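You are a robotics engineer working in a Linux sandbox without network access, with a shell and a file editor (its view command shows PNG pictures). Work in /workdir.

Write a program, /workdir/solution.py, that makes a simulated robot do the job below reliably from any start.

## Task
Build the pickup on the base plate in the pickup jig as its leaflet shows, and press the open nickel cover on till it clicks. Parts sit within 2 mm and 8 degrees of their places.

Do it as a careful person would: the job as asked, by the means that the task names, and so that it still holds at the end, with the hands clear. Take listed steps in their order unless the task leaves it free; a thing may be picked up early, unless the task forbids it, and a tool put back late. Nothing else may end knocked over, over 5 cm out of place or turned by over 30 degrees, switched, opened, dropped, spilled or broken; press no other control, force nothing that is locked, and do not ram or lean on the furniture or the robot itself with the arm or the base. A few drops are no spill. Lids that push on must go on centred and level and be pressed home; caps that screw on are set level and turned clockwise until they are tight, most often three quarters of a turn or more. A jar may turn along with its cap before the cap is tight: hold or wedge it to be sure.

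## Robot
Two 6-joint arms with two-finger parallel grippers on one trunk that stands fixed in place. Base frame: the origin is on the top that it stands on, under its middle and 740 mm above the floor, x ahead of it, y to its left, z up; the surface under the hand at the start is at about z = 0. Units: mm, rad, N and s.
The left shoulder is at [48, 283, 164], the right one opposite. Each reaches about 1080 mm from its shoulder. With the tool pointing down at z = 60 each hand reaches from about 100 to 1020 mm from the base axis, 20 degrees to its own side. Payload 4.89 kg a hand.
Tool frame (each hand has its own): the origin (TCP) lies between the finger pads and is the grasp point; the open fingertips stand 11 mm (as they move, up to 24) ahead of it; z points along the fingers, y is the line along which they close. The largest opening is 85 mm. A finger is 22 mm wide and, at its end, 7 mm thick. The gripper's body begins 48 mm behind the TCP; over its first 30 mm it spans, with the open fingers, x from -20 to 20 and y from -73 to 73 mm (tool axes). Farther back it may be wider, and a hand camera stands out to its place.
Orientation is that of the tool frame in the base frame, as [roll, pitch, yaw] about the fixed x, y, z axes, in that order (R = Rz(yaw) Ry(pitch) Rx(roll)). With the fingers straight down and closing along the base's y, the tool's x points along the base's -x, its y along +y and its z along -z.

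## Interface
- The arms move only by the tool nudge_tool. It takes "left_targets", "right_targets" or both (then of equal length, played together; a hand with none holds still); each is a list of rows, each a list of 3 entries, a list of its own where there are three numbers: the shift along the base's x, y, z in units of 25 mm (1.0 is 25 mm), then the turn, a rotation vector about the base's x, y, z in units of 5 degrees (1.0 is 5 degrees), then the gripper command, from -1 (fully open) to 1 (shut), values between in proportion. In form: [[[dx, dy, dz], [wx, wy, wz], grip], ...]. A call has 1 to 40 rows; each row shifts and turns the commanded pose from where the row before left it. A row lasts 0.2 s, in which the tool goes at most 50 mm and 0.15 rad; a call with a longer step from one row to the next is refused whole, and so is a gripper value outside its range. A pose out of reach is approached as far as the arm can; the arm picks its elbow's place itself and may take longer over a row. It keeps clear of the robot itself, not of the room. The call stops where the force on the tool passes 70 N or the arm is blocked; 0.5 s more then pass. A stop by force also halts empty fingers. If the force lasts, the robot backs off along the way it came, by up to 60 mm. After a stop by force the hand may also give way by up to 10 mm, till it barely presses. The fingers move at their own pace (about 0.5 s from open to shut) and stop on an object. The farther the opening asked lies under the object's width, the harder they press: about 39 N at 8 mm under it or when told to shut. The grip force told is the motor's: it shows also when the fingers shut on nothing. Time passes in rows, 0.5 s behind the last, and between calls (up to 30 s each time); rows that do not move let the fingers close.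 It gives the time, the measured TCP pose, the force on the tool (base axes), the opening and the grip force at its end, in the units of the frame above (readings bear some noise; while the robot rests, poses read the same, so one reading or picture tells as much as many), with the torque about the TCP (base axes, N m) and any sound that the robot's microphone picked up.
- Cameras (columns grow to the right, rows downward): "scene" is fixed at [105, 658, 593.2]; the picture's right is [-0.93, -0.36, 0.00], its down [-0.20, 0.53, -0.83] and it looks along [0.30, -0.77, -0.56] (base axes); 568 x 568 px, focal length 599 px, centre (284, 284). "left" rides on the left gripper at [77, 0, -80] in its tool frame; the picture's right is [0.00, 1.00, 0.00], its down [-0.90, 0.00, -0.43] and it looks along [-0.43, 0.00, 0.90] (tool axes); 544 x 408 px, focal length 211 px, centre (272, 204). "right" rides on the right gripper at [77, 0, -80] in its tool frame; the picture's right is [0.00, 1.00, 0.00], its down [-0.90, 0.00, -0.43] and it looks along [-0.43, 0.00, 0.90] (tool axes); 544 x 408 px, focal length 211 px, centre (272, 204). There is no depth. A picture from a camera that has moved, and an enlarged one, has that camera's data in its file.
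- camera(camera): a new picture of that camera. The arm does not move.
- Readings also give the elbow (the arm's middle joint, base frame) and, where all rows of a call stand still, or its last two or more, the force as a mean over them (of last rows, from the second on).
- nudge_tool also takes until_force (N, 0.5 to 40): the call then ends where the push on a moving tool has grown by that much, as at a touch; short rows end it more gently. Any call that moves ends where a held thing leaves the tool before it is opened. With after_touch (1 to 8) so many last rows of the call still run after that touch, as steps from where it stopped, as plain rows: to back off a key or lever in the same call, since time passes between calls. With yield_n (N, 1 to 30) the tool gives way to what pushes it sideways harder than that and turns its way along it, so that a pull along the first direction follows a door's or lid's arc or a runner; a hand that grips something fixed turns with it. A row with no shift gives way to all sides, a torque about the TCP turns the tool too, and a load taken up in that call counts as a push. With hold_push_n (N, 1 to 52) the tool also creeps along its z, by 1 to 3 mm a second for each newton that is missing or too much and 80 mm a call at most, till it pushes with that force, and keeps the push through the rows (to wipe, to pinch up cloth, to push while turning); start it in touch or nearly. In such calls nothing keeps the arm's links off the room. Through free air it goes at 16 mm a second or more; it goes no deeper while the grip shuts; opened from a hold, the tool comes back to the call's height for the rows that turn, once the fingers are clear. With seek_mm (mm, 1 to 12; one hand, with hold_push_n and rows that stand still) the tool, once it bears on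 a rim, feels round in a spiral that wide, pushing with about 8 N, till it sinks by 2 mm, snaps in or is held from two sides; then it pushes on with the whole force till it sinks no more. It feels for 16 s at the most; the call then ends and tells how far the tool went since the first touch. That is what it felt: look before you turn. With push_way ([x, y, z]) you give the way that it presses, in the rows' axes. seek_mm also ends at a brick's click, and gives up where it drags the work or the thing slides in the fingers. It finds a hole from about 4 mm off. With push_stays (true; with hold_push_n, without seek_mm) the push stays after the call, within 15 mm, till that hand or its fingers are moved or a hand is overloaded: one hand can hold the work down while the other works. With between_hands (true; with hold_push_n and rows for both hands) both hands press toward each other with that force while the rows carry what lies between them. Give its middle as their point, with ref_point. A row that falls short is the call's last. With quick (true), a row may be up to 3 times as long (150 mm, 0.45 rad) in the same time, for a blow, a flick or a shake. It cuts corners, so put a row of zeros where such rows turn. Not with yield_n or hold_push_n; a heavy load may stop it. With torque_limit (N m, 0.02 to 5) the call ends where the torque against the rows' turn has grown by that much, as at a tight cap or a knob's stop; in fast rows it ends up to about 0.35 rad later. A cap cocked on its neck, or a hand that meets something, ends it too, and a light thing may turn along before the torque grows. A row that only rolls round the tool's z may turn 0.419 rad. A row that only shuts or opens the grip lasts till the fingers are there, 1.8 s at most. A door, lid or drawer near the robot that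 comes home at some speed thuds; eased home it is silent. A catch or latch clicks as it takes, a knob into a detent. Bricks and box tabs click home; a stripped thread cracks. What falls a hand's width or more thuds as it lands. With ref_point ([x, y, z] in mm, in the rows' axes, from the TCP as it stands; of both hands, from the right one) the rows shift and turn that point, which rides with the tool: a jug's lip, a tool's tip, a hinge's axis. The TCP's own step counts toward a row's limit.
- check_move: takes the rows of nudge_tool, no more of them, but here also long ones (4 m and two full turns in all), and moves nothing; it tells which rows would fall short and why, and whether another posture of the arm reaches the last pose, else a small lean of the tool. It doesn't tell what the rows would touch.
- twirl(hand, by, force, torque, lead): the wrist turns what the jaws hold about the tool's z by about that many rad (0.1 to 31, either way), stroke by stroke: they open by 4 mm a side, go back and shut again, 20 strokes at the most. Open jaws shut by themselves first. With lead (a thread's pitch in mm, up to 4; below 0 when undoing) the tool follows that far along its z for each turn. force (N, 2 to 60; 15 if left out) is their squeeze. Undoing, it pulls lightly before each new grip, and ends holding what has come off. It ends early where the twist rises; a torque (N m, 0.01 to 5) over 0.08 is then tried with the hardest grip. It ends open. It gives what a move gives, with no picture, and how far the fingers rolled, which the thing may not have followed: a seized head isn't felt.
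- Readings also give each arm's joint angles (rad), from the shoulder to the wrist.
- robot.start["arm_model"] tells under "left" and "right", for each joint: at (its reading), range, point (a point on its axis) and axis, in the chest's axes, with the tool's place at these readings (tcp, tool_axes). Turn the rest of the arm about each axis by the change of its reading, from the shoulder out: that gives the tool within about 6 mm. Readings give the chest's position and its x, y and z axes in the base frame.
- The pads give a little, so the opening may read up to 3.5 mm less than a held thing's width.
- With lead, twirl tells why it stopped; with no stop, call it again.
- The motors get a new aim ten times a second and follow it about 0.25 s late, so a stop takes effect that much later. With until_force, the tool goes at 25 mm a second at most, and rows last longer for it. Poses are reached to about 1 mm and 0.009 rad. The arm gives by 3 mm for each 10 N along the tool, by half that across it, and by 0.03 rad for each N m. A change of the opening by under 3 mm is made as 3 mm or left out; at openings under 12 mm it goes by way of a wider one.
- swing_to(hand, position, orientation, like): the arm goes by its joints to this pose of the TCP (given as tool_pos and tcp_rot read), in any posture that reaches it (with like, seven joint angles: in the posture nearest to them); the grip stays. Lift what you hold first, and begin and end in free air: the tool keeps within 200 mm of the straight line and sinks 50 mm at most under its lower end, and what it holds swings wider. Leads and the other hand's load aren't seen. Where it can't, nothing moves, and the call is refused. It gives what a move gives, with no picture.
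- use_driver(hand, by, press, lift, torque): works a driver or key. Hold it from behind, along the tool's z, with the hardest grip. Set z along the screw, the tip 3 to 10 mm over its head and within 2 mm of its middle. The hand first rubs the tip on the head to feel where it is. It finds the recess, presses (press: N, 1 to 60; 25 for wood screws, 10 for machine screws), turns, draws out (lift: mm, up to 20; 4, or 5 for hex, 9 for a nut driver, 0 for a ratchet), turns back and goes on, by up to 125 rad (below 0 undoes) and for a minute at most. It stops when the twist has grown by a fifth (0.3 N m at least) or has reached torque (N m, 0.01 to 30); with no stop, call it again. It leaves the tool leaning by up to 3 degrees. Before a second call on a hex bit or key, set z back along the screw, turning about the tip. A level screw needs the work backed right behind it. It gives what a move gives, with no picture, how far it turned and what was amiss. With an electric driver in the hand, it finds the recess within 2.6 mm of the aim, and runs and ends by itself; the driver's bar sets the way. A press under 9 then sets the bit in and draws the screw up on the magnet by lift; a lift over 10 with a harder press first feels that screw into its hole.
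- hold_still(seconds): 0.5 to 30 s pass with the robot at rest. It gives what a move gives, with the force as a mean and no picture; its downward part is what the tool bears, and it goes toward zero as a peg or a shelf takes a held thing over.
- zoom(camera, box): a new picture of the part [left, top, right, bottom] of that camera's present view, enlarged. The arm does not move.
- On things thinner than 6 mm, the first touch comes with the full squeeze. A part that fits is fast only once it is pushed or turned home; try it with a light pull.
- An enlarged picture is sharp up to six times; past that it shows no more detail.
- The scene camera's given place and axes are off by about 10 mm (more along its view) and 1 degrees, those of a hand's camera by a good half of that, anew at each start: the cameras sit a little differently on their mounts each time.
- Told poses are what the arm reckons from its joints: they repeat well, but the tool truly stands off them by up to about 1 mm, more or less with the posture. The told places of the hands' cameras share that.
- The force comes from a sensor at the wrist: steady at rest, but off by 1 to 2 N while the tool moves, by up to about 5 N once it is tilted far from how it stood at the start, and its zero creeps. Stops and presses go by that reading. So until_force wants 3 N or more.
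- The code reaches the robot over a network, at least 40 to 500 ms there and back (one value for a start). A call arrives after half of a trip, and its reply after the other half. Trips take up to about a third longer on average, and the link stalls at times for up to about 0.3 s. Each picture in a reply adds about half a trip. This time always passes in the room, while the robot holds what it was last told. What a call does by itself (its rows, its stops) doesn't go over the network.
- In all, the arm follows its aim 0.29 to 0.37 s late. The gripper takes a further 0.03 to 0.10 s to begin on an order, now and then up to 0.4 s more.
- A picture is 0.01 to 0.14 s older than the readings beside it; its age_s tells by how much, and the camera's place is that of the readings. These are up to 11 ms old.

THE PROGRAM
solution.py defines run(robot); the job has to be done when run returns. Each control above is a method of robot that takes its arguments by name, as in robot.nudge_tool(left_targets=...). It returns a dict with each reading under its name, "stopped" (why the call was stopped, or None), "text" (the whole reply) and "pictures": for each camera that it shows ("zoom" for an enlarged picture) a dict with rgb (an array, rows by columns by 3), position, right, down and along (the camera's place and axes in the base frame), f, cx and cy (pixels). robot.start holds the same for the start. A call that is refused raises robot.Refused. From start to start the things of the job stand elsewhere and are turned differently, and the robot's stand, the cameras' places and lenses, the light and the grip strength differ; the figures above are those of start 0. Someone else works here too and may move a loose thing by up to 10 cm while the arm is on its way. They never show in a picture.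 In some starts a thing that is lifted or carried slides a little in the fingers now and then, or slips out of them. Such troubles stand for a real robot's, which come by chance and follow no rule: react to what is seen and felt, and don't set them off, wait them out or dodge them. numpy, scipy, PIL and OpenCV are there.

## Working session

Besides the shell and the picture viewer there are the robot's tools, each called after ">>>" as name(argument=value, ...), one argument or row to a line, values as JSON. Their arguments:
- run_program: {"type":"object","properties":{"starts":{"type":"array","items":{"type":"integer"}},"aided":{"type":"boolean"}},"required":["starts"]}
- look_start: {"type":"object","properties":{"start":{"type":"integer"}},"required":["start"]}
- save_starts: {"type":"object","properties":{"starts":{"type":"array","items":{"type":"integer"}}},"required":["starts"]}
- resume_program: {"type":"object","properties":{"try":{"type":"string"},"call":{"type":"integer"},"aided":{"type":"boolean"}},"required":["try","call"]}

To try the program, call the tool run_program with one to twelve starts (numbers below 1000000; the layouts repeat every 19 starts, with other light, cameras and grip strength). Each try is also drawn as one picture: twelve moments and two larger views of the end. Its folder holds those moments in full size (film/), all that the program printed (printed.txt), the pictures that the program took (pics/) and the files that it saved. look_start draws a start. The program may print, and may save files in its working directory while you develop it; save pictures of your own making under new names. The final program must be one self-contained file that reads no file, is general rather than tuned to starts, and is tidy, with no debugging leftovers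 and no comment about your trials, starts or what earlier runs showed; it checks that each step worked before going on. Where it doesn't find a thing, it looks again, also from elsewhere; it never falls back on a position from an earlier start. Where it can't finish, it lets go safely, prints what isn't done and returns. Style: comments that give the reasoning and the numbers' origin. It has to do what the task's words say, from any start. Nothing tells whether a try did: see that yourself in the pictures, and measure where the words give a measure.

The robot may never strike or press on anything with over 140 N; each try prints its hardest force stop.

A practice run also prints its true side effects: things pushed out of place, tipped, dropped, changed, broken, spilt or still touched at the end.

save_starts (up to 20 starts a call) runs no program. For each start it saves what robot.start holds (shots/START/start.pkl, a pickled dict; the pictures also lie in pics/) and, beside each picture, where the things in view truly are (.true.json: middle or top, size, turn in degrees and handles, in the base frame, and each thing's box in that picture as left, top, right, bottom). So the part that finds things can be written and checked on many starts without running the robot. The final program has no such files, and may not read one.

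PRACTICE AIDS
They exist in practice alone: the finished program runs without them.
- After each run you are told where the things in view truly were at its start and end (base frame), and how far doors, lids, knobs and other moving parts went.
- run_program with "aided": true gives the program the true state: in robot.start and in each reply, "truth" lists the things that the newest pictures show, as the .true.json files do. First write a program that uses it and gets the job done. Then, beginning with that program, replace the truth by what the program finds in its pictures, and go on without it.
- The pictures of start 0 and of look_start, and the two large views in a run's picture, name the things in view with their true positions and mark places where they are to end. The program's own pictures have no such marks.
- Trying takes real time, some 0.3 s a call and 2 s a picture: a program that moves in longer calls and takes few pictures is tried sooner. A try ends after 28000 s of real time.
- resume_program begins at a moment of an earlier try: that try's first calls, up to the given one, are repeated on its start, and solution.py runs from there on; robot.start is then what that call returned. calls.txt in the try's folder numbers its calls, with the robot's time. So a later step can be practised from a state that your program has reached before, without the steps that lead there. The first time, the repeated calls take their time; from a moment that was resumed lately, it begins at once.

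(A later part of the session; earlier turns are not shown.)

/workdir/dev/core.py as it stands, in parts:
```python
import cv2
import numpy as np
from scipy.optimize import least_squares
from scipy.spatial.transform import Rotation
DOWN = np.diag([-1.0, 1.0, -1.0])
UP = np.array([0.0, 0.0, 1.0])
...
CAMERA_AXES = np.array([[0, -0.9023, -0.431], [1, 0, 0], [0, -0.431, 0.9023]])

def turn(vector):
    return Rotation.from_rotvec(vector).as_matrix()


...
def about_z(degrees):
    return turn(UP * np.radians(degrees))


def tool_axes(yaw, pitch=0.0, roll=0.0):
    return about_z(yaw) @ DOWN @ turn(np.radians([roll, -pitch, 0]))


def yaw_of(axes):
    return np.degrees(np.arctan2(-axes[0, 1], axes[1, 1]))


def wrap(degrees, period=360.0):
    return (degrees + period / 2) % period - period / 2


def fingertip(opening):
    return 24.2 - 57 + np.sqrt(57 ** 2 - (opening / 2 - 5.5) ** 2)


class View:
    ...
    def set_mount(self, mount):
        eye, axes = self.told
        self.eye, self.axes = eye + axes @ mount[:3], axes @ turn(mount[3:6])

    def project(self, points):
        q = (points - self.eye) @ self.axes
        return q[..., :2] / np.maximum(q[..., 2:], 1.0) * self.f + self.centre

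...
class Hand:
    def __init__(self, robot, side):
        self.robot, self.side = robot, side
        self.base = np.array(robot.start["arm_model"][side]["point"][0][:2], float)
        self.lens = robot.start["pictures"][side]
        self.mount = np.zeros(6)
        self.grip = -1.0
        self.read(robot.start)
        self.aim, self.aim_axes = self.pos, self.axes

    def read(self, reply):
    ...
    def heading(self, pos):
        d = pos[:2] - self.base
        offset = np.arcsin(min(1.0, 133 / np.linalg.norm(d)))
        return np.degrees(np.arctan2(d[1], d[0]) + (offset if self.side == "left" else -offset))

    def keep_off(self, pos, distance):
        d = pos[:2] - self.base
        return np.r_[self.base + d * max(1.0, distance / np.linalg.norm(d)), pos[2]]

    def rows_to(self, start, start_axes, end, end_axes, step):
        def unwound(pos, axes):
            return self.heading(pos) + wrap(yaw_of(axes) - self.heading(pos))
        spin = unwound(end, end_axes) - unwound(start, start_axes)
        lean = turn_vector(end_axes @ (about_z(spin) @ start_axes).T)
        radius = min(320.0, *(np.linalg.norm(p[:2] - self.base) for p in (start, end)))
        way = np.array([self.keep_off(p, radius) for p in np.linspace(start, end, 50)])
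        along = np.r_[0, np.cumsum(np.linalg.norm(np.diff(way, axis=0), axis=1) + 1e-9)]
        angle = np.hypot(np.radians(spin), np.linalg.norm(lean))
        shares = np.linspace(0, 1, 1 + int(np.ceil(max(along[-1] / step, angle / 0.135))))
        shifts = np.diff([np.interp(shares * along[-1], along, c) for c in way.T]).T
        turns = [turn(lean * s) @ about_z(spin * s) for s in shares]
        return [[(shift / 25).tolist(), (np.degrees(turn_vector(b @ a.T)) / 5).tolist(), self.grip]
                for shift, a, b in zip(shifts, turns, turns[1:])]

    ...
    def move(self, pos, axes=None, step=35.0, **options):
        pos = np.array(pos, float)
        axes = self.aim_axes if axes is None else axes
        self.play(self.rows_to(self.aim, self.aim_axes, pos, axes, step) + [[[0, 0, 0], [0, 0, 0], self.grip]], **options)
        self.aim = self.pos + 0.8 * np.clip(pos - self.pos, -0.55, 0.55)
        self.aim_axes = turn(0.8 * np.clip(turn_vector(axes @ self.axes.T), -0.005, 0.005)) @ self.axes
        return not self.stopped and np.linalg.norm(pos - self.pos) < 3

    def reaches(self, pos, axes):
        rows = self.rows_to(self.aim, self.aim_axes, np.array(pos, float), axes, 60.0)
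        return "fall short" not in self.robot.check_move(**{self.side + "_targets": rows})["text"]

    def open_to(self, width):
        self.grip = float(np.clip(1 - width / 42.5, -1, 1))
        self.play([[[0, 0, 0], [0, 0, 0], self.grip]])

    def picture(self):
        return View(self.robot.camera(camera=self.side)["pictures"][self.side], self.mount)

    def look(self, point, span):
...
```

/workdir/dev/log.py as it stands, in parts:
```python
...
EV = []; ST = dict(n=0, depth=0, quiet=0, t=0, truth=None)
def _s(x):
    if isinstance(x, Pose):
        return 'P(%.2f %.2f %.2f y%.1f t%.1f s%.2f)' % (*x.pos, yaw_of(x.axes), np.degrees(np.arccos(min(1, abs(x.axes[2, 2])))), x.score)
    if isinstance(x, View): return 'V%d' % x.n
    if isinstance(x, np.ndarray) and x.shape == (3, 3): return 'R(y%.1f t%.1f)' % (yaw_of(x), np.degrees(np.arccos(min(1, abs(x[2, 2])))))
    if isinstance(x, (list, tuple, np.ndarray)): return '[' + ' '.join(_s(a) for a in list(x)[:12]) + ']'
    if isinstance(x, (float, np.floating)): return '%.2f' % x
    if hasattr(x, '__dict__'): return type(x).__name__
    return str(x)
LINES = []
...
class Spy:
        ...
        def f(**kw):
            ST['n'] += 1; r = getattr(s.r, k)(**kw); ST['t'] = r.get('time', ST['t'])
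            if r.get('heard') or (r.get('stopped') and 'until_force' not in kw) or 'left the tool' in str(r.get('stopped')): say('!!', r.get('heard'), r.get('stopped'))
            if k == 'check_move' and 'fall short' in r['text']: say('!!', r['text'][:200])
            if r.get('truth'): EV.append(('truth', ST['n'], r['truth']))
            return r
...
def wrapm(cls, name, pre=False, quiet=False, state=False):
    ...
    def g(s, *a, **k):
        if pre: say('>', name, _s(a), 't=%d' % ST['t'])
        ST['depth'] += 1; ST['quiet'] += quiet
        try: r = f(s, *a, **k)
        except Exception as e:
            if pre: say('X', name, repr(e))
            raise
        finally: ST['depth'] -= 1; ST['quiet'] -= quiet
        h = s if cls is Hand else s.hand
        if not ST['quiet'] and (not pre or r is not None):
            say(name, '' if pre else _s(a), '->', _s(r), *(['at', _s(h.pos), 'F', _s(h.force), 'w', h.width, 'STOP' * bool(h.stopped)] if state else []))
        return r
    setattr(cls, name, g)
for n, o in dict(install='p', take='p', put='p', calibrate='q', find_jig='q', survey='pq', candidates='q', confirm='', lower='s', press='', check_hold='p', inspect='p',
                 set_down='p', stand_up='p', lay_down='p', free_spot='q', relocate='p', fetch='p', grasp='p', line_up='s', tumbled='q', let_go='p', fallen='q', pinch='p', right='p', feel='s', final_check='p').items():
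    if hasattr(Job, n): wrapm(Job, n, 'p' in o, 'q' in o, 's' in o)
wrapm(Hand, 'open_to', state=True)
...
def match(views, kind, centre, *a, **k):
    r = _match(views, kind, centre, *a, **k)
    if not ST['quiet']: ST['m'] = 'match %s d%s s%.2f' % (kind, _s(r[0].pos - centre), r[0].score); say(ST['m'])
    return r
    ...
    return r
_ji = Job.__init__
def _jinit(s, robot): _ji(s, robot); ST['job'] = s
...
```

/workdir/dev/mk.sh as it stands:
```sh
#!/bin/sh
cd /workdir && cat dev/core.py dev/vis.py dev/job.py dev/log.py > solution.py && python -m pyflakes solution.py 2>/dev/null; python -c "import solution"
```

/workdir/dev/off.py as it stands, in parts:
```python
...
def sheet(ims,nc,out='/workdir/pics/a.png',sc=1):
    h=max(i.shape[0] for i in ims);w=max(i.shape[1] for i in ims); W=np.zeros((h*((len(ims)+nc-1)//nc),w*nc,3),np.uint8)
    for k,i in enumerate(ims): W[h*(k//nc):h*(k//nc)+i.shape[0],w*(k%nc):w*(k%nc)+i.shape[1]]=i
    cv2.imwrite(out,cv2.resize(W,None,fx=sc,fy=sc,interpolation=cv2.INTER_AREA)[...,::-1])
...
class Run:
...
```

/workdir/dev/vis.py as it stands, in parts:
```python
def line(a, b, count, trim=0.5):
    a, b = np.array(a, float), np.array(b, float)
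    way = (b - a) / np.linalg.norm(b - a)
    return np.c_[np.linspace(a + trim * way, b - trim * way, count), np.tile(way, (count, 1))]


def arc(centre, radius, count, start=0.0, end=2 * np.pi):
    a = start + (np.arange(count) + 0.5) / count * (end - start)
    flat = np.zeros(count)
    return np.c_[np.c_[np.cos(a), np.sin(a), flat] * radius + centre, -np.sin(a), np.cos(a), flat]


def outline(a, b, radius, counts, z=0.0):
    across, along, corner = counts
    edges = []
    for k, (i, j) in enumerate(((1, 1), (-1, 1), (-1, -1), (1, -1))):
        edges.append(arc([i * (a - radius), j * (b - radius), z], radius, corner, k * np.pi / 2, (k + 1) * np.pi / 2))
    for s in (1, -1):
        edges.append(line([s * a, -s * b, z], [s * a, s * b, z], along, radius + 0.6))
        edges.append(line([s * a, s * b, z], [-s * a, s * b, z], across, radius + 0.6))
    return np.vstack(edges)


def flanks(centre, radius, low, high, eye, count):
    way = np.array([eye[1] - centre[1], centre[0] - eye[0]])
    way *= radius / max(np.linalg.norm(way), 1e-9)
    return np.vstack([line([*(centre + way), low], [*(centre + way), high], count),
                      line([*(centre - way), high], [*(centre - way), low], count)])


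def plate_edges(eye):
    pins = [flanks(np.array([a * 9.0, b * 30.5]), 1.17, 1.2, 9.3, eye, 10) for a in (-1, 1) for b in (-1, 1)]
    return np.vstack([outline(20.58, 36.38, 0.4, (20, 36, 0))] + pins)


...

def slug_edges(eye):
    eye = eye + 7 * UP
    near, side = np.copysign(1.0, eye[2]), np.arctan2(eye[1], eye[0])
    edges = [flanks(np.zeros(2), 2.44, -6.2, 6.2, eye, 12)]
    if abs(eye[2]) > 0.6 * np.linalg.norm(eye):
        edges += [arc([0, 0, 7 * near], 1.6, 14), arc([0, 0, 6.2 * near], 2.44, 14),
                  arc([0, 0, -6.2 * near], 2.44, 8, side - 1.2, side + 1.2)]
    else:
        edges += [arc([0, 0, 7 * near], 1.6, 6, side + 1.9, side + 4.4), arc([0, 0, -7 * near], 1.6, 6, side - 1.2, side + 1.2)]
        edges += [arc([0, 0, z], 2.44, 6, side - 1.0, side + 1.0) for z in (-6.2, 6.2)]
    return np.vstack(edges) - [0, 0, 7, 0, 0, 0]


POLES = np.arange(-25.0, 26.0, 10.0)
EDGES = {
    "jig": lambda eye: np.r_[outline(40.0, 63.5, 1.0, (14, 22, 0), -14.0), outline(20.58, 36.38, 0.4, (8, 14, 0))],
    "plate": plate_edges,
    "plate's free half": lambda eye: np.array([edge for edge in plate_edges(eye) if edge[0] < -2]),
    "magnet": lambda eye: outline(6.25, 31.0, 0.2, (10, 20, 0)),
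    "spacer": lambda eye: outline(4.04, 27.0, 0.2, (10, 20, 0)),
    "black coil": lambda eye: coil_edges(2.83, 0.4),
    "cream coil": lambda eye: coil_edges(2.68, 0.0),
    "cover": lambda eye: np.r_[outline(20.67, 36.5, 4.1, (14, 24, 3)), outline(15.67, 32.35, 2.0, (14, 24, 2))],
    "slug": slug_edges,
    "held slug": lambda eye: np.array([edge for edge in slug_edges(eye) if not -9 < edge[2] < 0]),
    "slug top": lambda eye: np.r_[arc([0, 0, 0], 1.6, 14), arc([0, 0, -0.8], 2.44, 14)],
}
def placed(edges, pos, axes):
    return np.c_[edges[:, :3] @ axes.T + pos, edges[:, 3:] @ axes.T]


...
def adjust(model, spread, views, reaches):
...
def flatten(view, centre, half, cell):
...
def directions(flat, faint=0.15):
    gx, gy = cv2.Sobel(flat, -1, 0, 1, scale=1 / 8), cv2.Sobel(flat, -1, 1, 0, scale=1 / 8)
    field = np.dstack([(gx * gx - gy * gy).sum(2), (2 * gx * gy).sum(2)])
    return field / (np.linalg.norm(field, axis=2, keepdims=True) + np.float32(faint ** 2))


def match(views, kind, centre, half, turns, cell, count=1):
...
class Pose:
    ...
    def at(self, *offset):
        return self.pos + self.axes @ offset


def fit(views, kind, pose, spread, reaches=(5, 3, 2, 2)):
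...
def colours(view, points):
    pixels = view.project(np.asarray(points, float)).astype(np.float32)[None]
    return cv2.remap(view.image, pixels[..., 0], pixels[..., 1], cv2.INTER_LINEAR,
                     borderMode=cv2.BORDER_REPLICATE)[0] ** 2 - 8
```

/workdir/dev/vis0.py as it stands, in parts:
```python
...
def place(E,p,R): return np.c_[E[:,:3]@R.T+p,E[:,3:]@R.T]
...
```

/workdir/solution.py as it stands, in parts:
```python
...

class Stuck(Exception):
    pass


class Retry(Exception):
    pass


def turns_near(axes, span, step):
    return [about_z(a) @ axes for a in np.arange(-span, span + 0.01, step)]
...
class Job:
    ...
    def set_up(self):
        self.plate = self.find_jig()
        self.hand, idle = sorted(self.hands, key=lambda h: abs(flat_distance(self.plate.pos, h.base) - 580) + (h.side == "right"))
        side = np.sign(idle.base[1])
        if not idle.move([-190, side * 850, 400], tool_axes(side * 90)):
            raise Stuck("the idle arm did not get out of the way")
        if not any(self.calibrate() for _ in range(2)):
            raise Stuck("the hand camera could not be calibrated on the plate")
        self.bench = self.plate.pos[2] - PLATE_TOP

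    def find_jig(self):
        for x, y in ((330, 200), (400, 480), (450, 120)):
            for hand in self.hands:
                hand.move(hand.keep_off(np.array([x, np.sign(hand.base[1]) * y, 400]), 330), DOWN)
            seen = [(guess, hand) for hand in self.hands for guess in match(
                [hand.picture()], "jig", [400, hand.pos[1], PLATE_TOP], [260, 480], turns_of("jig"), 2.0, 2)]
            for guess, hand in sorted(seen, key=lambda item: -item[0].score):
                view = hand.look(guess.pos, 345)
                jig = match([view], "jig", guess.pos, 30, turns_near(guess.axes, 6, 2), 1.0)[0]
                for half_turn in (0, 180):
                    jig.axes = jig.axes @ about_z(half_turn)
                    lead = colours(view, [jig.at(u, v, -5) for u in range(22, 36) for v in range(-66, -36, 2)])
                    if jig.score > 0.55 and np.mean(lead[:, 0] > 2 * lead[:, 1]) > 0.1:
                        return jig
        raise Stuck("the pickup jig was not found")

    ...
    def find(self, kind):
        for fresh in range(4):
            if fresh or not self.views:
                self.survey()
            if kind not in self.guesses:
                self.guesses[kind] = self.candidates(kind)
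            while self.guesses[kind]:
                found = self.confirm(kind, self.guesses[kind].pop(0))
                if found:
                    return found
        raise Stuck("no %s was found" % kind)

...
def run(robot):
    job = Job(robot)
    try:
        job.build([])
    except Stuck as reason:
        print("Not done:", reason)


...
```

```bash
cd /workdir; cp dev/job.py dev/job1.py; cp dev/core.py dev/core1.py; cp dev/vis.py dev/vis1.py
python - <<'E'
import re
s=open('dev/core.py').read()
s=s.replace('''import cv2
''','''from collections import Counter, namedtuple

import cv2
''',1)
s=s.replace('''def turn(vector):''','''class Stuck(Exception):
    pass


class Lost(Exception):
    pass


def turn(vector):''',1)
s=s.replace('''        self.grip = -1.0
''','''        self.grip, self.loaded = -1.0, False
''',1)
s=s.replace("angle / 0.135))))","angle / (0.135 * max(1.0, step / 35))))))")
s=s.replace('''        return not self.stopped and np.linalg.norm(pos - self.pos) < 3
''','''        if self.loaded and self.squeeze < 3:
            raise Lost("the part slipped out of the fingers")
        return not self.stopped and np.linalg.norm(pos - self.pos) < 3
''')
s=s.replace('''    def reaches(self, pos, axes):
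        rows = self.rows_to(self.aim, self.aim_axes, np.array(pos, float), axes, 60.0)
''','''    def reaches(self, *poses):
        rows = [row for a, b in zip(((self.aim, self.aim_axes),) + poses, poses) for row in self.rows_to(*a, *b, 80.0)]
''')
s=s.replace("return 24.2 - 57 +","return 24.0 - 57 +")
open('dev/core.py','w').write(s)
s=open('dev/vis.py').read()
s=s.replace('''def slug_edges(eye):
    eye = eye + 7 * UP
''','''def slug_edges(eye):
''').replace('''    return np.vstack(edges) - [0, 0, 7, 0, 0, 0]
''','''    return np.vstack(edges)


def standing_slug_edges(eye):
    return slug_edges(eye + 7 * UP) - [0, 0, 7, 0, 0, 0]


def finger_edges(eye):
    edges = [line([11, s * y, 8], [11, s * y, 35], 14) for s in (-1, 1) for y in (11.6, 16.6)]
    return np.vstack(edges + [line([11, s * 11.6, z], [11, s * 16.6, z], 8) for s in (-1, 1) for z in (4.0, 37.5)])
''')
s=s.replace('''    "slug": slug_edges,
    "held slug": lambda eye: np.array([edge for edge in slug_edges(eye) if not -9 < edge[2] < 0]),
''','''    "slug": standing_slug_edges,
    "held slug": lambda eye: np.array([edge for edge in standing_slug_edges(eye) if not -9 < edge[2] < 0]),
    "tumbled slug": lambda eye: placed(slug_edges(eye @ LYING), 0, LYING),
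    "fingers": finger_edges,
''')
s=s.replace('''POLES = np.arange(-25.0, 26.0, 10.0)
''','''POLES = np.arange(-25.0, 26.0, 10.0)
LYING = turn([np.pi / 2, 0, 0])
''')
open('dev/vis.py','w').write(s)
E
cat > dev/job.py <<'E'


Size = namedtuple("Size", "half_width half_length height depth")
SIZES = {"magnet": Size(6.25, 31.0, 4.0, 4.4), "spacer": Size(4.0, 27.0, 4.0, 4.4),
         "black coil": Size(8.87, 34.0, 11.0, 8.8), "cream coil": Size(8.87, 34.0, 11.0, 8.8),
         "cover": Size(20.67, 36.5, 17.1, 12.0), "slug": Size(2.44, 2.44, 14.0, 5.0),
         "tumbled slug": Size(2.44, 7.0, 2.44, 5.4)}

Step = namedtuple("Step", "kind place entry covers")
MAGNET = Step("magnet", (0, 0, 4), 3, ())
SPACERS = tuple(Step("spacer", (u, 0, 4), 11, ()) for u in (-12.6, 12.6))
BLACK_COIL = Step("black coil", (9, 0, 15), 7, (MAGNET,) + SPACERS)
CREAM_COIL = Step("cream coil", (-9, 0, 15), 7, SPACERS[:1])
SLUGS = tuple(Step("slug", (0, v, 3), 11, ()) for v in POLES)
COVER = Step("cover", (0, 0, 17.6), 18, SLUGS)
STEPS = (MAGNET, *SPACERS, BLACK_COIL, CREAM_COIL, *SLUGS, COVER)

PLATE_TOP = 26.0
RACK_TOP = 14.0
TRAVEL = 95.0
CALIBRATION_POSES = ((0, 0, 0, 0, 130), (0, 0, 0, 70, 55), (0, 0, 0, 0, 55), (0, -25, 0, 0, 60), (0, 0, 22, 20, 60),
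                     (0, 0, -22, 20, 60), (-90, 0, 0, 20, 55), (90, 0, 0, 20, 55), (180, 0, 0, 20, 55))
AIMS = ((0, 0, 0), (0, 0, 0), (0.7, 0, 0), (-0.7, 0, 0), (0, 0.7, 0), (0, -0.7, 0))


def turns_near(axes, span, step):
    return [about_z(a) @ axes for a in np.arange(-span, span + 0.01, step)]


def turns_of(kind):
    if kind == "tumbled slug":
        return [axes for tilt in (-0.8, 0, 0.8) for axes in turns_near(turn([tilt, 0, 0]), 82.5, 15)]
    return [np.eye(3)] if kind == "slug" else turns_near(np.eye(3), 88, 4)


def best(poses):
    return max(poses, key=lambda pose: pose.score)


def flat_distance(a, b):
    return np.hypot(a[0] - b[0], a[1] - b[1])


def blueness(rgb):
    return (rgb[..., 2] + 5) / (rgb[..., 0] + 5)


class Grip:
    def __init__(self, kind, twist, pitch, offset, usual=False):
        self.kind, self.twist, self.pitch, self.offset, self.usual = kind, twist, pitch, offset, usual
        self.width = 2 * SIZES[kind][0 if twist % 180 else 1]
        self.opening = min(85, self.width + 9)

    def pose(self, part):
        top = part.pos
        if self.kind == "tumbled slug":
            top = top + UP * (np.abs(part.axes[2, 1:]) @ [7, 2.44])
        yaw = yaw_of(part.axes) + self.twist
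        edge = 11 if self.pitch > 0 else -11
        corner = top + tool_axes(yaw)[:, 0] * (edge - self.offset) - UP * SIZES[self.kind].depth
        axes = tool_axes(yaw, self.pitch)
        return corner - axes @ [edge, 0, fingertip(self.width - 1)], axes

    def clutter(self, part, edges):
        u, v = np.meshgrid(np.arange(-13.0, 13.1), np.arange(-1.0, 12.1) + self.opening / 2)
        feet = np.vstack([np.c_[u.ravel() - self.offset, s * v.ravel()] for s in (-1, 1)])
        feet = feet @ tool_axes(yaw_of(part.axes) + self.twist)[:2, :2].T
        return edges[tuple(np.round(feet / 0.8 + 80).astype(int).T)].mean()


class Job:
    def __init__(self, robot):
        self.hands = [Hand(robot, side) for side in ("left", "right")]
        self.hand = self.plate = self.coil = self.held = self.last_seen = None
        self.to_do, self.clicked = list(STEPS), False
        self.tiles, self.guesses, self.surveys, self.insertions = [], {}, 0, Counter()

    # Setting up

    def set_up(self):
        self.plate = self.find_jig()
        self.hand, idle = sorted(self.hands, key=lambda hand: abs(flat_distance(self.plate.pos, hand.base) - 580)
                                 + 40 * (hand.side == "right"))
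        side = np.sign(idle.base[1])
        if not idle.move([-190, side * 850, 400], tool_axes(side * 90)):
            raise Stuck("the idle arm did not get out of the way")
        if not any(self.calibrate() and self.tie_to_fingers() for _ in range(3)):
            raise Stuck("the hand camera could not be calibrated")
        self.bench = self.plate.pos[2] - PLATE_TOP

    def find_jig(self):
        for x, y in ((330, 200), (400, 480), (450, 120)):
            for hand in self.hands:
                hand.move(hand.keep_off(np.array([x, np.sign(hand.base[1]) * y, 400]), 330), DOWN)
            seen = [(guess, hand) for hand in self.hands for guess in match(
                [hand.picture()], "jig", [400, hand.pos[1], PLATE_TOP], [260, 480], turns_of("jig"), 2.0, 2)]
            for guess, hand in sorted(seen, key=lambda item: -item[0].score):
                view = hand.look(guess.pos, 345)
                jig = match([view], "jig", guess.pos, 30, turns_near(guess.axes, 6, 2), 1.0)[0]
                for half_turn in (0, 180):
                    jig.axes = jig.axes @ about_z(half_turn)
                    lead = colours(view, [jig.at(u, v, -5) for u in range(22, 36) for v in range(-66, -36, 2)])
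                    if jig.score > 0.55 and np.mean(lead[:, 0] > 2 * lead[:, 1]) > 0.1:
                        return jig
        raise Stuck("the pickup jig was not found")

    def calibrate(self):
        hand = self.hand
        hand.open_to(85)
        hand.overlook(self.plate.pos, [*self.plate.pos[:2], 340])
        start = match([hand.look(self.plate.pos, 345)], "jig", self.plate.pos, 45, turns_near(self.plate.axes, 4, 1), 1.0)[0]
        corners = outline(20.58, 36.38, 0.4, (2, 2, 0))
        spread = np.array([5, 5, 5, 0.015, 0.015, 0.015, 20, 20, 5, 0.05])
        views, sightings, x = [], [], np.zeros(10)

        def plate(x):
            return start.pos + x[6:9], turn(UP * x[9]) @ start.axes

        def misses(x):
            for view in views:
                view.set_mount(x[:6])
            shape = placed(corners, *plate(x))[:, :3]
            return np.concatenate([(v.project(shape) - s).ravel() / 3 for v, s in zip(views, sightings)] + [x / spread])

        for yaw, pitch, roll, ahead, back in CALIBRATION_POSES:
            pos, axes = plate(x)
            tool = tool_axes(yaw, pitch, roll)
            if abs(wrap(yaw - hand.heading(pos))) > 160 or not self.go(pos + about_z(yaw) @ [ahead, 0, 0] - back * tool[:, 2], tool):
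                continue
            view = hand.look(pos, 130)
            found = best(match([view], "plate", pos + UP * dz, 24, turns_near(axes, 2, 1), 0.4)[0] for dz in range(-9, 10, 3))
            if found.score > 0.45:
                views.append(view)
                sightings.append(view.project(placed(corners, found.pos, found.axes)[:, :3]))
                x = least_squares(misses, x, loss="soft_l1", x_scale=spread).x
                hand.mount = x[:6]
        if len(views) < 6:
            return False

        def model(dx, view):
            view.set_mount((x + dx)[:6])
            pos, axes = plate(x + dx)
            return placed(plate_edges(axes.T @ (view.eye - pos)), pos, axes)

        dx, quality = adjust(model, spread, views, (5, 3, 2, 2))
        hand.mount, self.plate = (x + dx)[:6], Pose(*plate(x + dx), quality)
        return quality > 0.55

    def tie_to_fingers(self):
        hand = self.hand
        self.travel(self.plate.pos + [20, 0, 0], DOWN)
        hand.open_to(20)
        axes = hand.axes @ np.diag([1.0, -1.0, -1.0])
        tips = Pose(hand.pos + hand.axes[:, 2] * fingertip(hand.width), axes)
        view = hand.look(tips.at(11, 0, 18), 80)
        seen = best(fit([view], "fingers", Pose(tips.at(x, y, 0), axes), [1, 1, 0, 0, 0, 0], (8, 5, 3))
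                    for x in np.arange(-3.6, 4, 1.2) for y in np.arange(-3.6, 4, 1.2))
        if seen.score < 0.6:
            return False
        hand.mount[:3] -= (seen.pos - tips.pos) @ hand.axes @ CAMERA_AXES
        self.plate.pos -= seen.pos - tips.pos
        return True

    # Moving about

    def go(self, pos, axes):
        return self.hand.reaches((pos, axes)) and self.hand.move(pos, axes)

    def rise(self):
        if self.hand.pos[2] < TRAVEL - 10:
            self.hand.move([*self.hand.aim[:2], TRAVEL], step=15)

    def travel(self, pos, axes):
        self.rise()
        return self.go(np.r_[pos[:2], TRAVEL], axes)

    def lower(self, pos, force=4.0, step=4.0):
        self.hand.move(pos, step=step, until_force=force)
        return self.hand.pos[2] - pos[2]

    # Finding parts

    def overlook(self, point, eye, span):
        self.rise()
        self.hand.overlook(point, np.minimum(eye, [self.plate.pos[0] + 130, np.inf, np.inf]))
        return self.hand.look(point, span)

    def tile(self, point, share):
        point = np.r_[point[:2], self.bench]
        return point, self.overlook(point, np.r_[(self.plate.pos + share * (point - self.plate.pos))[:2], 360], 345)

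    def survey(self):
        shift = np.array([[0, 0, 0], [-30, 50, 0], [-50, -50, 0]])[self.surveys % 3]
        self.tiles = [self.tile(self.plate.pos + [x, way * y, 0] + shift, 0.6)
                      for x, way in ((130, 1), (-20, -1), (-170, 1)) for y in (-240, 0, 240)]
        self.wood = np.median([view.rgb[::8, ::8] for _, view in self.tiles], axis=(0, 1, 2))
        self.guesses, self.surveys = {}, self.surveys + 1

    def on_paper(self, view, part, kind):
        ring = arc(part.pos, SIZES[kind].half_length + 12, 36)[:, :3]
        return np.mean(blueness(colours(view, ring)) > 1.3 * blueness(self.wood)) > 0.5

    def candidates(self, kind, tiles):
        small = "slug" in kind
        found = []
        for point, view in tiles:
            centre = point + UP * SIZES[kind].height
            if small:
                searches = [(centre + [x, y, 0], 25, 0.5, 2) for x in range(-100, 101, 50) for y in range(-150, 151, 50)]
            else:
                searches = [(centre + UP * floor, [110, 150], 1.0, 3) for floor in (0, RACK_TOP, 30)]
            for spot, half, cell, count in searches:
                found += [(part, view.eye) for part in match([view], kind, spot, half, turns_of(kind), cell, count)
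                          if part.score > 0.6 and not self.on_paper(view, part, kind)]
        distinct = []
        for part, eye in sorted(found, key=lambda item: -item[0].score):
            if all(flat_distance(part.pos, other.pos) > (6 if small else 14) for other, _ in distinct):
                distinct.append((part, eye))
        return distinct[:(24 if small else 6) if len(tiles) > 1 else 4]

    def confirm(self, kind, guess, eye):
        small = "slug" in kind
        aside = np.cross(UP, np.r_[guess.pos[:2] - self.hand.base, 0])
        aside *= np.copysign(100, aside @ (self.plate.pos - guess.pos)) / np.linalg.norm(aside)
        views = [self.overlook(guess.pos, np.r_[guess.pos[:2], 260] + shift, 110 if small else 170) for shift in (0, aside)]
        if small:
            turns = [axes for axes in turns_of(kind) if abs(wrap(yaw_of(axes) - yaw_of(guess.axes), 180)) < 20]
        else:
            turns = turns_near(guess.axes, 4, 2)
        heights = self.bench + SIZES[kind].height + np.arange(0, 43, 2 if small else 3.5)
        found = best(match(views, kind, eye + (guess.pos - eye) * (z - eye[2]) / (guess.pos[2] - eye[2]), 5, turns,
                           0.35 if small else 0.6)[0] for z in heights)
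        turning = {"slug": [0, 0, 0], "tumbled slug": [0.3, 0, 0.2]}.get(kind, [0.1, 0.1, 0.05])
        part = fit(views, kind, found, [1, 1, 2] + turning, (8, 5, 3, 2))
        if found.score < 0.5 or part.score < 0.6 or not self.looks_like(kind, part, views[0]):
            return None
        if any(flat_distance(part.pos, self.seat(step).pos) < 3 for step in STEPS
               if step.kind == kind and step not in self.to_do):
            return None
        level = np.eye(3) if kind == "slug" else about_z(yaw_of(part.axes))
        for floor in (0, RACK_TOP):
            top = self.bench + floor + SIZES[kind].height
            if abs(part.pos[2] - top) < 2 and part.axes[2, 2] > 0.99:
                part = fit(views, kind, Pose([*part.pos[:2], top], level), [1, 1, 0, 0, 0, turning[2]], (3, 2))
        return kind, part, views[0]

    def looks_like(self, kind, part, view):
        middle, beside = (np.median(colours(view, [part.at(u, v, 0) for v in POLES]), axis=0) for u in (0, 5.5))
        if "coil" in kind:
            return (middle.sum() < 0.75 * beside.sum()) == (kind == "cream coil")
        if kind == "spacer":
            return middle.sum() > 0.9 * self.wood.sum()
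        return kind != "magnet" or blueness(middle) > 1.25 * blueness(self.wood)

    def find(self, kind):
        kinds = (kind, "tumbled slug") if kind == "slug" else (kind,)
        if self.last_seen is not None:
            tiles = [self.tile(self.last_seen, 0.9)]
            for shape in kinds:
                for guess in self.candidates(shape, tiles):
                    found = self.confirm(shape, *guess)
                    if found:
                        return found
        for search in range(4):
            if search or not self.tiles:
                self.survey()
            for shape in kinds:
                if shape not in self.guesses:
                    self.guesses[shape] = self.candidates(shape, self.tiles)
                while self.guesses[shape]:
                    found = self.confirm(shape, *self.guesses[shape].pop(0))
                    if found:
                        return found
        raise Stuck("no %s was found" % kind)

    def measure(self, kind, part, half, least, view=None):
        small = "slug" in kind
        view = view or self.hand.look(part.pos, 45 if small else 105)
        turning = kind != "slug" and kind != "slug top"
        turns = turns_near(part.axes, 4, 1) if turning else [part.axes]
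        found = match([view], kind, part.pos, half, turns, 0.15 if small else 0.3)[0]
        if found.score < least:
            return None
        return fit([view], kind, found, [1, 1, 0, 0, 0, 0.03 * turning], (4, 3, 2))

    def free_spot(self, length):
        centre = np.r_[self.plate.pos[:2], self.bench]
        busy = True
        for point, view in self.tiles:
            grid, flat, shown = flatten(view, centre, (220, 320), 2.0)
            here = shown & (np.abs(grid - point)[..., :2] < [90, 140]).all(-1)
            busy = np.where(here, np.linalg.norm(directions(flat, 0.25), axis=2) > 0.5, busy)
        busy[[0, -1]] = busy[:, [0, -1]] = True
        room = 2.0 * cv2.distanceTransform((~busy).astype(np.uint8), cv2.DIST_L2, 3)
        spots = []
        for spot in grid[::5, ::5].reshape(-1, 3):
            if not 340 < flat_distance(spot, self.hand.base) < 780:
                continue
            for swing in range(-60, 61, 15) if length else [0]:
                yaw = self.hand.heading(spot) + swing
                line_of = spot + np.outer(np.linspace(0, length, 9), about_z(yaw)[:, 0])
                cells = np.clip(np.round((line_of - grid[0, 0])[:, :2] / 2).astype(int), 0, np.array(room.shape) - 1)
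                if line_of[:, 0].max() < centre[0] + 120:
                    merit = min(room[tuple(cells.T)].min(), 60) - flat_distance(spot, centre) / 100 - abs(swing) / 30
                    spots.append((merit, spot, yaw))
        return [(spot, yaw) for _, spot, yaw in sorted(spots, key=lambda item: -item[0])]

    # Taking parts

    def grips(self, kind, part, view, offset):
        _, flat, _ = flatten(view, part.pos - UP * 0.3 * SIZES[kind].height, 64, 0.8)
        edges = np.linalg.norm(directions(flat, 0.3), axis=2)
        level = part.axes[2, 2] > 0.99
        twists = {"slug": range(-180, 180, 15), "tumbled slug": (-90, 90)}.get(kind, (0, 180, -90, 90))
        ranked = []
        for twist in twists:
            usual = level and ("slug" in kind or (twist % 180 == 90) == (kind == "magnet"))
            grips = [Grip(kind, twist, 0, offset * usual, usual)]
            grips += [Grip(kind, twist, pitch, 7 * np.sign(pitch)) for pitch in (-12, -24, -36, 12, 22)]
            if kind == "spacer" and twist % 180 == 0:
                grips.append(Grip(kind, twist, 0, 1.25 * offset))
            for grip in grips:
                pos, axes = grip.pose(part)
                wrist = flat_distance(pos - 240 * axes[:, 2], self.hand.base)
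                if abs(wrap(yaw_of(axes) - self.hand.heading(pos))) > 155 or not 255 < wrist < 930:
                    continue
                overhang = max(0, (pos + 100 * axes[:, 0] - self.plate.pos)[0] - 200)
                slant = abs(part.axes[2, 0 if twist % 180 else 1])
                ranked.append((grip.clutter(part, edges) + 0.4 * (not grip.usual) + abs(grip.pitch) / 150
                               + abs(yaw_of(axes)) / 3000 + overhang / 50 + 2 * slant, grip))
        return [grip for _, grip in sorted(ranked, key=lambda item: item[0])]

    def can_reach(self, pos, axes):
        return self.hand.reaches((np.r_[pos[:2], TRAVEL], axes), (pos, axes))

    def take(self, kind, part, view, offset):
        tried = []
        for grip in self.grips(kind, part, view, offset):
            if any(abs(wrap(grip.twist - other.twist)) < 40 and grip.offset == other.offset for other in tried):
                continue
            if self.can_reach(*grip.pose(part)):
                if self.grasp(grip, part):
                    return grip.usual
                tried.append(grip)
                if len(tried) == 5:
                    break
        raise Lost("the fingers found no room round the %s" % kind)

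    def grasp(self, grip, part):
        hand, kind = self.hand, grip.kind
        depth = SIZES[kind].depth
        self.travel(*grip.pose(part))
        hand.open_to(grip.opening)
        part = self.measure(kind, part, 3.5, 0.55)
        if part:
            if self.lower(grip.pose(part)[0] + UP * (depth + 9)) > 1.5:
                return False
            part = self.measure(kind, part, 4.0, 0.5)
        if not part:
            raise Lost("the %s is no longer there" % kind)
        pos, axes = grip.pose(part)
        hand.move(pos + UP * (depth + 6), axes)
        if self.lower(pos, step=1.2) > max(1.3, depth - 5):
            return False
        hand.open_to(grip.width - 2.5)
        if hand.squeeze < 8:
            hand.open_to(grip.width - 5.6)
        if hand.squeeze < 5 or abs(hand.width - grip.width) > 2.5:
            raise Lost("the fingers did not close on the %s" % kind)
        turned = about_z(yaw_of(hand.axes) - grip.twist)
        self.held, hand.loaded = Pose((part.pos - hand.pos) @ hand.axes * [1, 0, 1], hand.axes.T @ turned), True
        hand.move(hand.aim + UP * 8, step=3)
        return True

    def release(self, margin=8.0):
        hand = self.hand
        self.held, hand.loaded = None, False
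        hand.open_to(hand.width + margin)
        hand.move(hand.aim + UP * 20, step=5)

    def set_down(self, spot, axes, margin=8.0):
        hand = self.hand
        lowest = max(-(axes @ [edge, 0, fingertip(hand.width)])[2] for edge in (-11, 11))
        pos = spot + UP * lowest
        self.travel(pos, axes)
        if self.lower(pos + UP * 20) < 1.5:
            self.lower(pos - UP * 2, 3.0, 0.8)
        self.release(margin)

    def park(self):
        for spot, _ in self.free_spot(0)[:20]:
            if self.can_reach(spot + UP * 20, DOWN):
                return self.set_down(spot, tool_axes(0, self.pitch()))
        raise Stuck("there is no free spot on the bench")

    def pitch(self):
        return np.degrees(np.arcsin(-self.hand.axes[2, 0]))

    def stand_up(self, part, view):
        self.survey()
        for spot, yaw in self.free_spot(170)[:40]:
            if self.can_reach(spot + UP * 18, tool_axes(yaw, -70)):
                break
        else:
            raise Stuck("there is no room on the bench to stand a slug up")
        self.take("tumbled slug", part, view, 0.0)
        self.set_down(spot, tool_axes(yaw), 4.0)
        self.rise()
        part = self.measure("tumbled slug", Pose(spot + UP * 2.44, about_z(yaw + 90)), 15, 0.55)
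        if not part or not self.grasp(Grip("tumbled slug", -90, -70, -9.0), part):
            raise Lost("the slug could not be taken by its end")
        self.set_down(spot + 80 * about_z(yaw)[:, 0], tool_axes(yaw, 20))

    # Building

    def seat(self, step):
        base = self.coil if step.kind == "slug" else self.plate
        return Pose(base.at(*step.place), base.axes)

    def sight(self):
        view = self.hand.look(self.plate.at(0, 0, 8), 105)
        shape = "plate" if BLACK_COIL in self.to_do else "plate's free half"
        self.plate = self.measure(shape, self.plate, 2.5, 0.4, view) or self.plate
        if CREAM_COIL not in self.to_do:
            self.coil = self.measure("cream coil", self.seat(CREAM_COIL), 2.5, 0.4, view) or self.coil
        return view

    def inspect(self):
        axes = tool_axes(wrap(yaw_of(self.plate.axes), 180))
        self.travel(self.plate.pos - 30 * axes[:, 0], axes)
        return self.sight()

    def seated(self, step, view, slack=0.0):
        if step == COVER:
            return self.clicked
        target = self.seat(step)
        part = self.measure("slug top" if step.kind == "slug" else step.kind, target, 2.5, 0.6, view)
        return bool(part and flat_distance(part.pos, target.pos) < (2.0 if "coil" in step.kind else 1.3) + slack
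                    and abs(wrap(yaw_of(part.axes) - yaw_of(target.axes))) < 3)

    def check_hold(self, kind):
        hand, small = self.hand, kind == "slug"
        part = Pose(hand.pos + hand.axes @ self.held.pos, hand.axes @ self.held.axes)
        view = hand.look(part.at(0, 0, -5 * small), 40 if small else 105)
        shape = "held slug" if small else kind
        found = match([view], shape, part.pos, 2.5, [part.axes], 0.15 if small else 0.3)[0]
        seen = fit([view], shape, found, [1, 1, 0.1, 0, 0, 0] if small else [1, 1, 0.2, 0.01, 0.01, 0.02], (4, 3, 2))
        inner = Pose((seen.pos - hand.pos) @ hand.axes * [1, kind != "spacer", 1], hand.axes.T @ seen.axes)
        if found.score < 0.5 or abs(inner.pos[0] - self.held.pos[0]) > 1.5:
            return False
        self.held = inner
        return True

    def tool_for(self, step):
        target = self.seat(step)
        twist = 0 if step.kind == "slug" else yaw_of(DOWN @ self.held.axes)
        ahead = self.hand.heading(target.pos) if step == MAGNET else 0
        axes = tool_axes(ahead + wrap(yaw_of(target.axes) - twist - ahead, 180))
        return target.pos - axes @ self.held.pos, axes

    def line_up(self, step):
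        hand, height = self.hand, SIZES[step.kind].height
        tip = self.held.at(0, 0, -height)
        aim = self.seat(step).at(0, 0, -height) + AIMS[self.insertions[step] % len(AIMS)]
        self.insertions[step] += 1
        for _ in range(3):
            miss = (aim - hand.pos - hand.axes @ tip) * [1, 1, 0]
            if np.linalg.norm(miss) < 0.25:
                break
            if np.linalg.norm(miss) > 0.7:
                hand.move(hand.aim + 0.7 * miss)
            else:
                hand.move(hand.aim, turn(np.cross(miss, UP) / max(tip[2], 30)) @ hand.aim_axes)

    def put(self, step):
        hand = self.hand
        pos, axes = self.tool_for(step)
        self.travel(pos - 30 * axes[:, 0], axes)
        if not self.check_hold(step.kind):
            return False
        if step.covers:
            view = self.sight()
            disturbed = [other for other in step.covers if not self.seated(other, view, 0.5)]
            if disturbed:
                self.to_do[:0] = disturbed
                return False
        for _ in range(4):
            pos, axes = self.tool_for(step)
            hand.move(pos - 30 * axes[:, 0] + UP * (step.entry + 16), axes, step=15)
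            if not self.check_hold(step.kind):
                return False
            self.sight()
            pos, axes = self.tool_for(step)
            hand.move(pos + UP * (step.entry + 8), axes, step=15)
            hand.move(pos + UP * (step.entry + 2), step=3)
            self.line_up(step)
            if self.press(step.kind, pos[2]):
                self.release(5.5 if step.kind == "spacer" else 8.0)
                return True
            hand.move([*hand.aim[:2], pos[2] + step.entry + 16], step=5)
        return False

    def press(self, kind, z):
        hand = self.hand
        if kind == "slug":
            return self.lower([*hand.aim[:2], z + 7.4], 5, 0.6) < 1.4
        left = self.lower([*hand.aim[:2], z - 2.5], 6, 0.7) - 2.5
        if kind != "cover":
            return left < 2.0
        if left < 6:
            hand.open_to(hand.width - 9)
            for force in (28, 38):
                self.clicked = self.clicked or "snap" in hand.heard or "click" in hand.heard
                if not self.clicked:
                    self.lower(hand.aim - UP * 14, force, 0.7)
            self.clicked = self.clicked or "snap" in hand.heard or "click" in hand.heard
        return self.clicked

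    def attempt(self, step):
        kind, part, view = self.find(step.kind)
        offset = {"slug": 6.0, "spacer": np.copysign(10.0, (self.plate.axes @ step.place)[0])}.get(kind, 0.0)
        try:
            if kind == "tumbled slug":
                self.stand_up(part, view)
            elif not (self.take(kind, part, view, offset) and self.put(step)):
                self.park()
        except Lost:
            self.release()
        self.last_seen = self.hand.pos

    def build(self):
        self.set_up()
        attempts = Counter()
        while self.to_do:
            step = self.to_do[0]
            attempts[step] += 1
            if attempts[step] > 10:
                raise Stuck("the %s could not be put in its place" % step.kind)
            self.attempt(step)
            view = self.inspect()
            while self.to_do and attempts[self.to_do[0]] and self.seated(self.to_do[0], view):
                self.last_seen = None
                if self.to_do.pop(0) == CREAM_COIL:
                    self.coil, self.tiles = self.seat(CREAM_COIL), []


def run(robot):
    job = Job(robot)
    try:
        job.build()
    except Stuck as reason:
        print("Not done:", reason)
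E
python - <<'E'
s=open('/workdir/dev/log.py').read()
a=s.index("for n, o in dict(install"); b=s.index("    if hasattr(Job, n)")
s=s[:a]+"""for n, o in dict(attempt='p', take='p', put='p', calibrate='q', find_jig='q', survey='pq', candidates='q', confirm='q', lower='s', press='', check_hold='', seated='',
                 set_down='p', stand_up='p', free_spot='q', park='p', grasp='p', line_up='s', tie_to_fingers='q', let_go='p', grips='q', inspect='p', release='p').items():
"""+s[b:]
s=s.replace("    if isinstance(x, View)","    if isinstance(x, Step): return '%s%s' % (x.kind, x.place[:2])\n    if isinstance(x, Grip): return 'G(%d,%d,%.0f)' % (x.twist, x.pitch, x.offset)\n    if isinstance(x, View)")
s=s.replace("list(x)[:12]","list(x)[:8]")
s=s.replace("""'w', h.width,""","""'w', h.width, 'q', h.squeeze,""")
s=s.replace("""    if not ST['quiet']: ST['m']""","""    ST['best'] = max(ST.get('best', 0), r[0].score)
    if not ST['quiet']: ST['m']""")
s=s.replace("""_ji = Job.__init__""","""_cf = Job.confirm
def _confirm(s, *a):
    ST['best'] = 0; k = len(EV); r = _cf(s, *a); f = [e for e in EV[k:] if e[0] == 'fit'][0]
    LINES[-1] += ' m%.2f ' % ST['best'] + _s(Pose(*f[3:])); return r
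Job.confirm = _confirm
_tf = Job.tie_to_fingers
def _tie(s):
    p = s.plate.pos.copy(); k = len(EV); r = _tf(s); F = sorted((e for e in EV[k:] if e[0] == 'fit'), key=lambda e: -e[5])
    EV[k:] = [e for e in EV[k:] if e[0] != 'fit'] + F[:1]; LINES[-1] += ' d%s s%.2f' % (_s(s.plate.pos - p), F[0][5]); return r
Job.tie_to_fingers = _tie
_ji = Job.__init__""")
open('/workdir/dev/log.py','w').write(s)
E
dev/mk.sh
```

```text
Traceback (most recent call last):
  File "<string>", line 1, in <module>
    import solution
  File "/workdir/solution.py", line 961, in <module>
    _match, _fit, _clutter = match, fit, clutter
                                         ^^^^^^^
NameError: name 'clutter' is not defined. Did you mean: 'Counter'?
```

```bash
cd /workdir; python - <<'E'
s=open('dev/log.py').read()
s=s.replace("_match, _fit, _clutter = match, fit, clutter","_match, _fit = match, fit")
open('dev/log.py','w').write(s)
s=open('dev/vis.py').read()
s=s.replace('''    "magnet": lambda''','''    "plate's near rim": lambda eye: np.array([edge for edge in plate_edges(eye) if edge[0] < -2 and edge[2] == 0]),
    "magnet": lambda''')
open('dev/vis.py','w').write(s)
s=open('dev/job.py').read()
s=s.replace('''        shape = "plate" if BLACK_COIL in self.to_do else "plate's free half"
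        self.plate = self.measure(shape, self.plate, 2.5, 0.4, view) or self.plate
        if CREAM_COIL not in self.to_do:
            self.coil = self.measure("cream coil", self.seat(CREAM_COIL), 2.5, 0.4, view) or self.coil
''','''        to_come = self.to_do[0 if self.held else 1:]
        shape = "plate" if BLACK_COIL in to_come else "plate's free half" if CREAM_COIL in to_come else "plate's near rim"
        self.plate = self.measure(shape, self.plate, 2.5, 0.5, view) or self.plate
        if self.coil:
            self.coil = self.measure("cream coil", self.coil, 2.5, 0.5, view) or self.coil
''')
s=s.replace('''            if self.can_reach(spot + UP * 20, DOWN):
                return self.set_down(spot, tool_axes(0, self.pitch()))
''','''            axes = tool_axes(yaw, self.pitch())
            if self.can_reach(spot + UP * 20, axes):
                return self.set_down(spot, axes)
''').replace("for spot, _ in self.free_spot(0)","for spot, yaw in self.free_spot(0)")
s=s.replace("self.set_down(spot, tool_axes(yaw), 4.0)","self.set_down(spot, tool_axes(yaw, self.pitch()), 4.0)")
open('dev/job.py','w').write(s)
E
dev/mk.sh
cat > /tmp/t1.py <<'E'
exec(open('/workdir/dev/off.py').read()); exec(open('/workdir/dev/job.py').read())
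ims=[]
for d in ['018_start4','018_start9','018_start2','018_start6']:
    R=Run(d); k=[int(l.split()[0]) for l in R.log if '> survey' in l][0]
    ns=[n for n in sorted(R.meta) if n>k][:9]
    J=[e for e in R.ev if e[0]=='fit' and e[2]=='plate'][0][3]
    j=Job.__new__(Job); j.plate=Pose(J,np.eye(3)); j.bench=J[2]-26
    pts=[J+[x,way*y,-26] for x, way in ((130, 1), (-20, -1), (-170, 1)) for y in (-240, 0, 240)]
    j.tiles=[(p,R.view(n)) for p,n in zip(pts,ns)]
    h=Hand.__new__(Hand); h.side='left' if d[-1] in '6' else 'right'; h.base=np.array([60,420 if h.side=='left' else -420]); j.hand=h
    t=time.time(); A=j.free_spot(0); B=j.free_spot(170); print(time.time()-t)
    centre=np.r_[J[:2],j.bench]; busy=True; M=0
    for point, view in j.tiles:
        grid, flat, shown = flatten(view, centre, (220, 320), 2.0)
        here = shown & (np.abs(grid - point)[..., :2] < [90, 140]).all(-1)
        busy = np.where(here, np.linalg.norm(directions(flat, 0.25), axis=2) > 0.5, busy); M=np.where(here[...,None],flat**2-8,M)
    M=np.clip(M,0,255).astype(np.uint8); M[busy]=M[busy]//2+[120,0,0]; M=M.copy()
    c=lambda p: tuple(int(v) for v in ((p-grid[0,0])[:2]/2)[::-1])
    cv2.circle(M,c(A[0][0]),25,(0,255,0)); cv2.line(M,c(B[0][0]),c(B[0][0]+170*about_z(B[0][1])[:,0]),(0,255,255),1); cv2.circle(M,c(B[0][0]),3,(0,255,255))
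    ims.append(M[::-1,::-1].copy())
sheet(ims,2,sc=1.6)
E
python /tmp/t1.py
```

```text
1.1585636138916016
1.1193325519561768
1.2394750118255615
1.2847049236297607
```

View /workdir/pics/a.png

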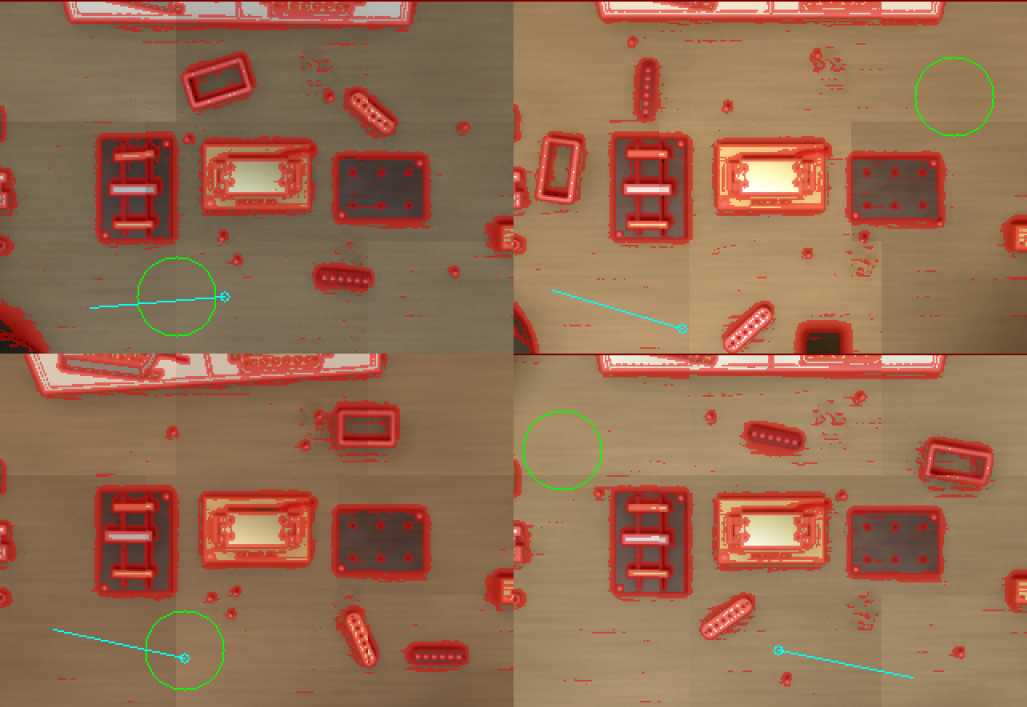

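```bash
cd /workdir; python - <<'E'
s=open('dev/job.py').read()
s=s.replace('''directions(flat, 0.25), axis=2) > 0.5, busy)
''','''directions(flat, 0.33), axis=2) > 0.5, busy)
        busy = ndimage.binary_opening(busy, np.ones((2, 2)))
''').replace("room = 2.0 * cv2.distanceTransform((~busy).astype(np.uint8), cv2.DIST_L2, 3)","room = 2.0 * ndimage.distance_transform_edt(~busy)")
open('dev/job.py','w').write(s)
s=open('dev/core.py').read()
s=s.replace("from scipy.optimize","from scipy import ndimage\nfrom scipy.optimize")
open('dev/core.py','w').write(s)
E
dev/mk.sh
```

```text
(no output)
```

>>> run_program(
  starts=[1],
  aided=true,
)

```text
start 1: the program ran to its end; ended at 427 s after 283 calls; force stops 0; side effects: none; picture: runs/022_start1/film.png
truly, at the start (base frame, mm): bar magnet middle [329.0, 648.0, 16.0], turned -97.0 degrees; maple spacer middle [278.0, 650.0, 16.0], turned -90.0 degrees; maple spacer middle [362.0, 650.0, 16.0], turned -90.0 degrees; cream slug coil middle [296.0, 742.0, 6.0], turned -109.0 degrees; black screw coil middle [236.0, 492.0, 6.0], turned 24.0 degrees; open nickel cover middle [401.0, 746.0, 9.0], turned -169.0 degrees; brass thumb screw middle [320.0, 53.0, 62.0], turned -90.0 degrees; cover plate middle [320.0, -20.0, 66.0], turned -90.0 degrees; resonator leaflet middle [629.0, -100.0, 133.0], turned -90.0 degrees; tuner nut middle [250.0, 918.0, 3.0], turned -90.0 degrees; tuner nut middle [250.0, 968.0, 3.0], turned -90.0 degrees; tuner nut middle [250.0, 868.0, 3.0], turned -90.0 degrees; brass thumb screw middle [320.0, -93.0, 62.0], turned -90.0 degrees; ukulele tuner middle [319.0, 918.0, 21.0], turned -90.0 degrees; ukulele tuner middle [319.0, 968.0, 21.0], turned -90.0 degrees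; ukulele tuner middle [319.0, 868.0, 21.0], turned -90.0 degrees
truly, at the end (base frame, mm): bar magnet middle [335.0, 499.0, 28.0], turned -90.0 degrees; maple spacer middle [347.0, 500.0, 28.0], turned -90.0 degrees; maple spacer middle [322.0, 500.0, 28.0], turned -90.0 degrees; cream slug coil middle [296.0, 742.0, 6.0], turned -109.0 degrees; black screw coil middle [432.0, 369.0, 9.0], turned -12.0 degrees; open nickel cover middle [401.0, 746.0, 9.0], turned -169.0 degrees; brass tuner washer middle [400.0, 840.0, 15.0], turned -90.0 degrees; ukulele tuner middle [319.0, 818.0, 21.0], turned -90.0 degrees; brass tuner washer middle [400.0, 880.0, 15.0], turned -90.0 degrees; ukulele tuner middle [319.0, 868.0, 21.0], turned -90.0 degrees; brass tuner washer middle [400.0, 920.0, 15.0], turned -90.0 degrees; tuner nut middle [250.0, 818.0, 3.0], turned -90.0 degrees; pickup base plate middle [340.0, 486.0, 24.0], turned -90.0 degrees; pickup leaflet middle [621.0, 516.0, 133.0], turned -89.0 degrees; brass tuner washer middle [400.0, 960.0, 15.0], turned -90.0 degrees
Not done: no black coil was found
 calls 283 t 427.1 retries 2
```

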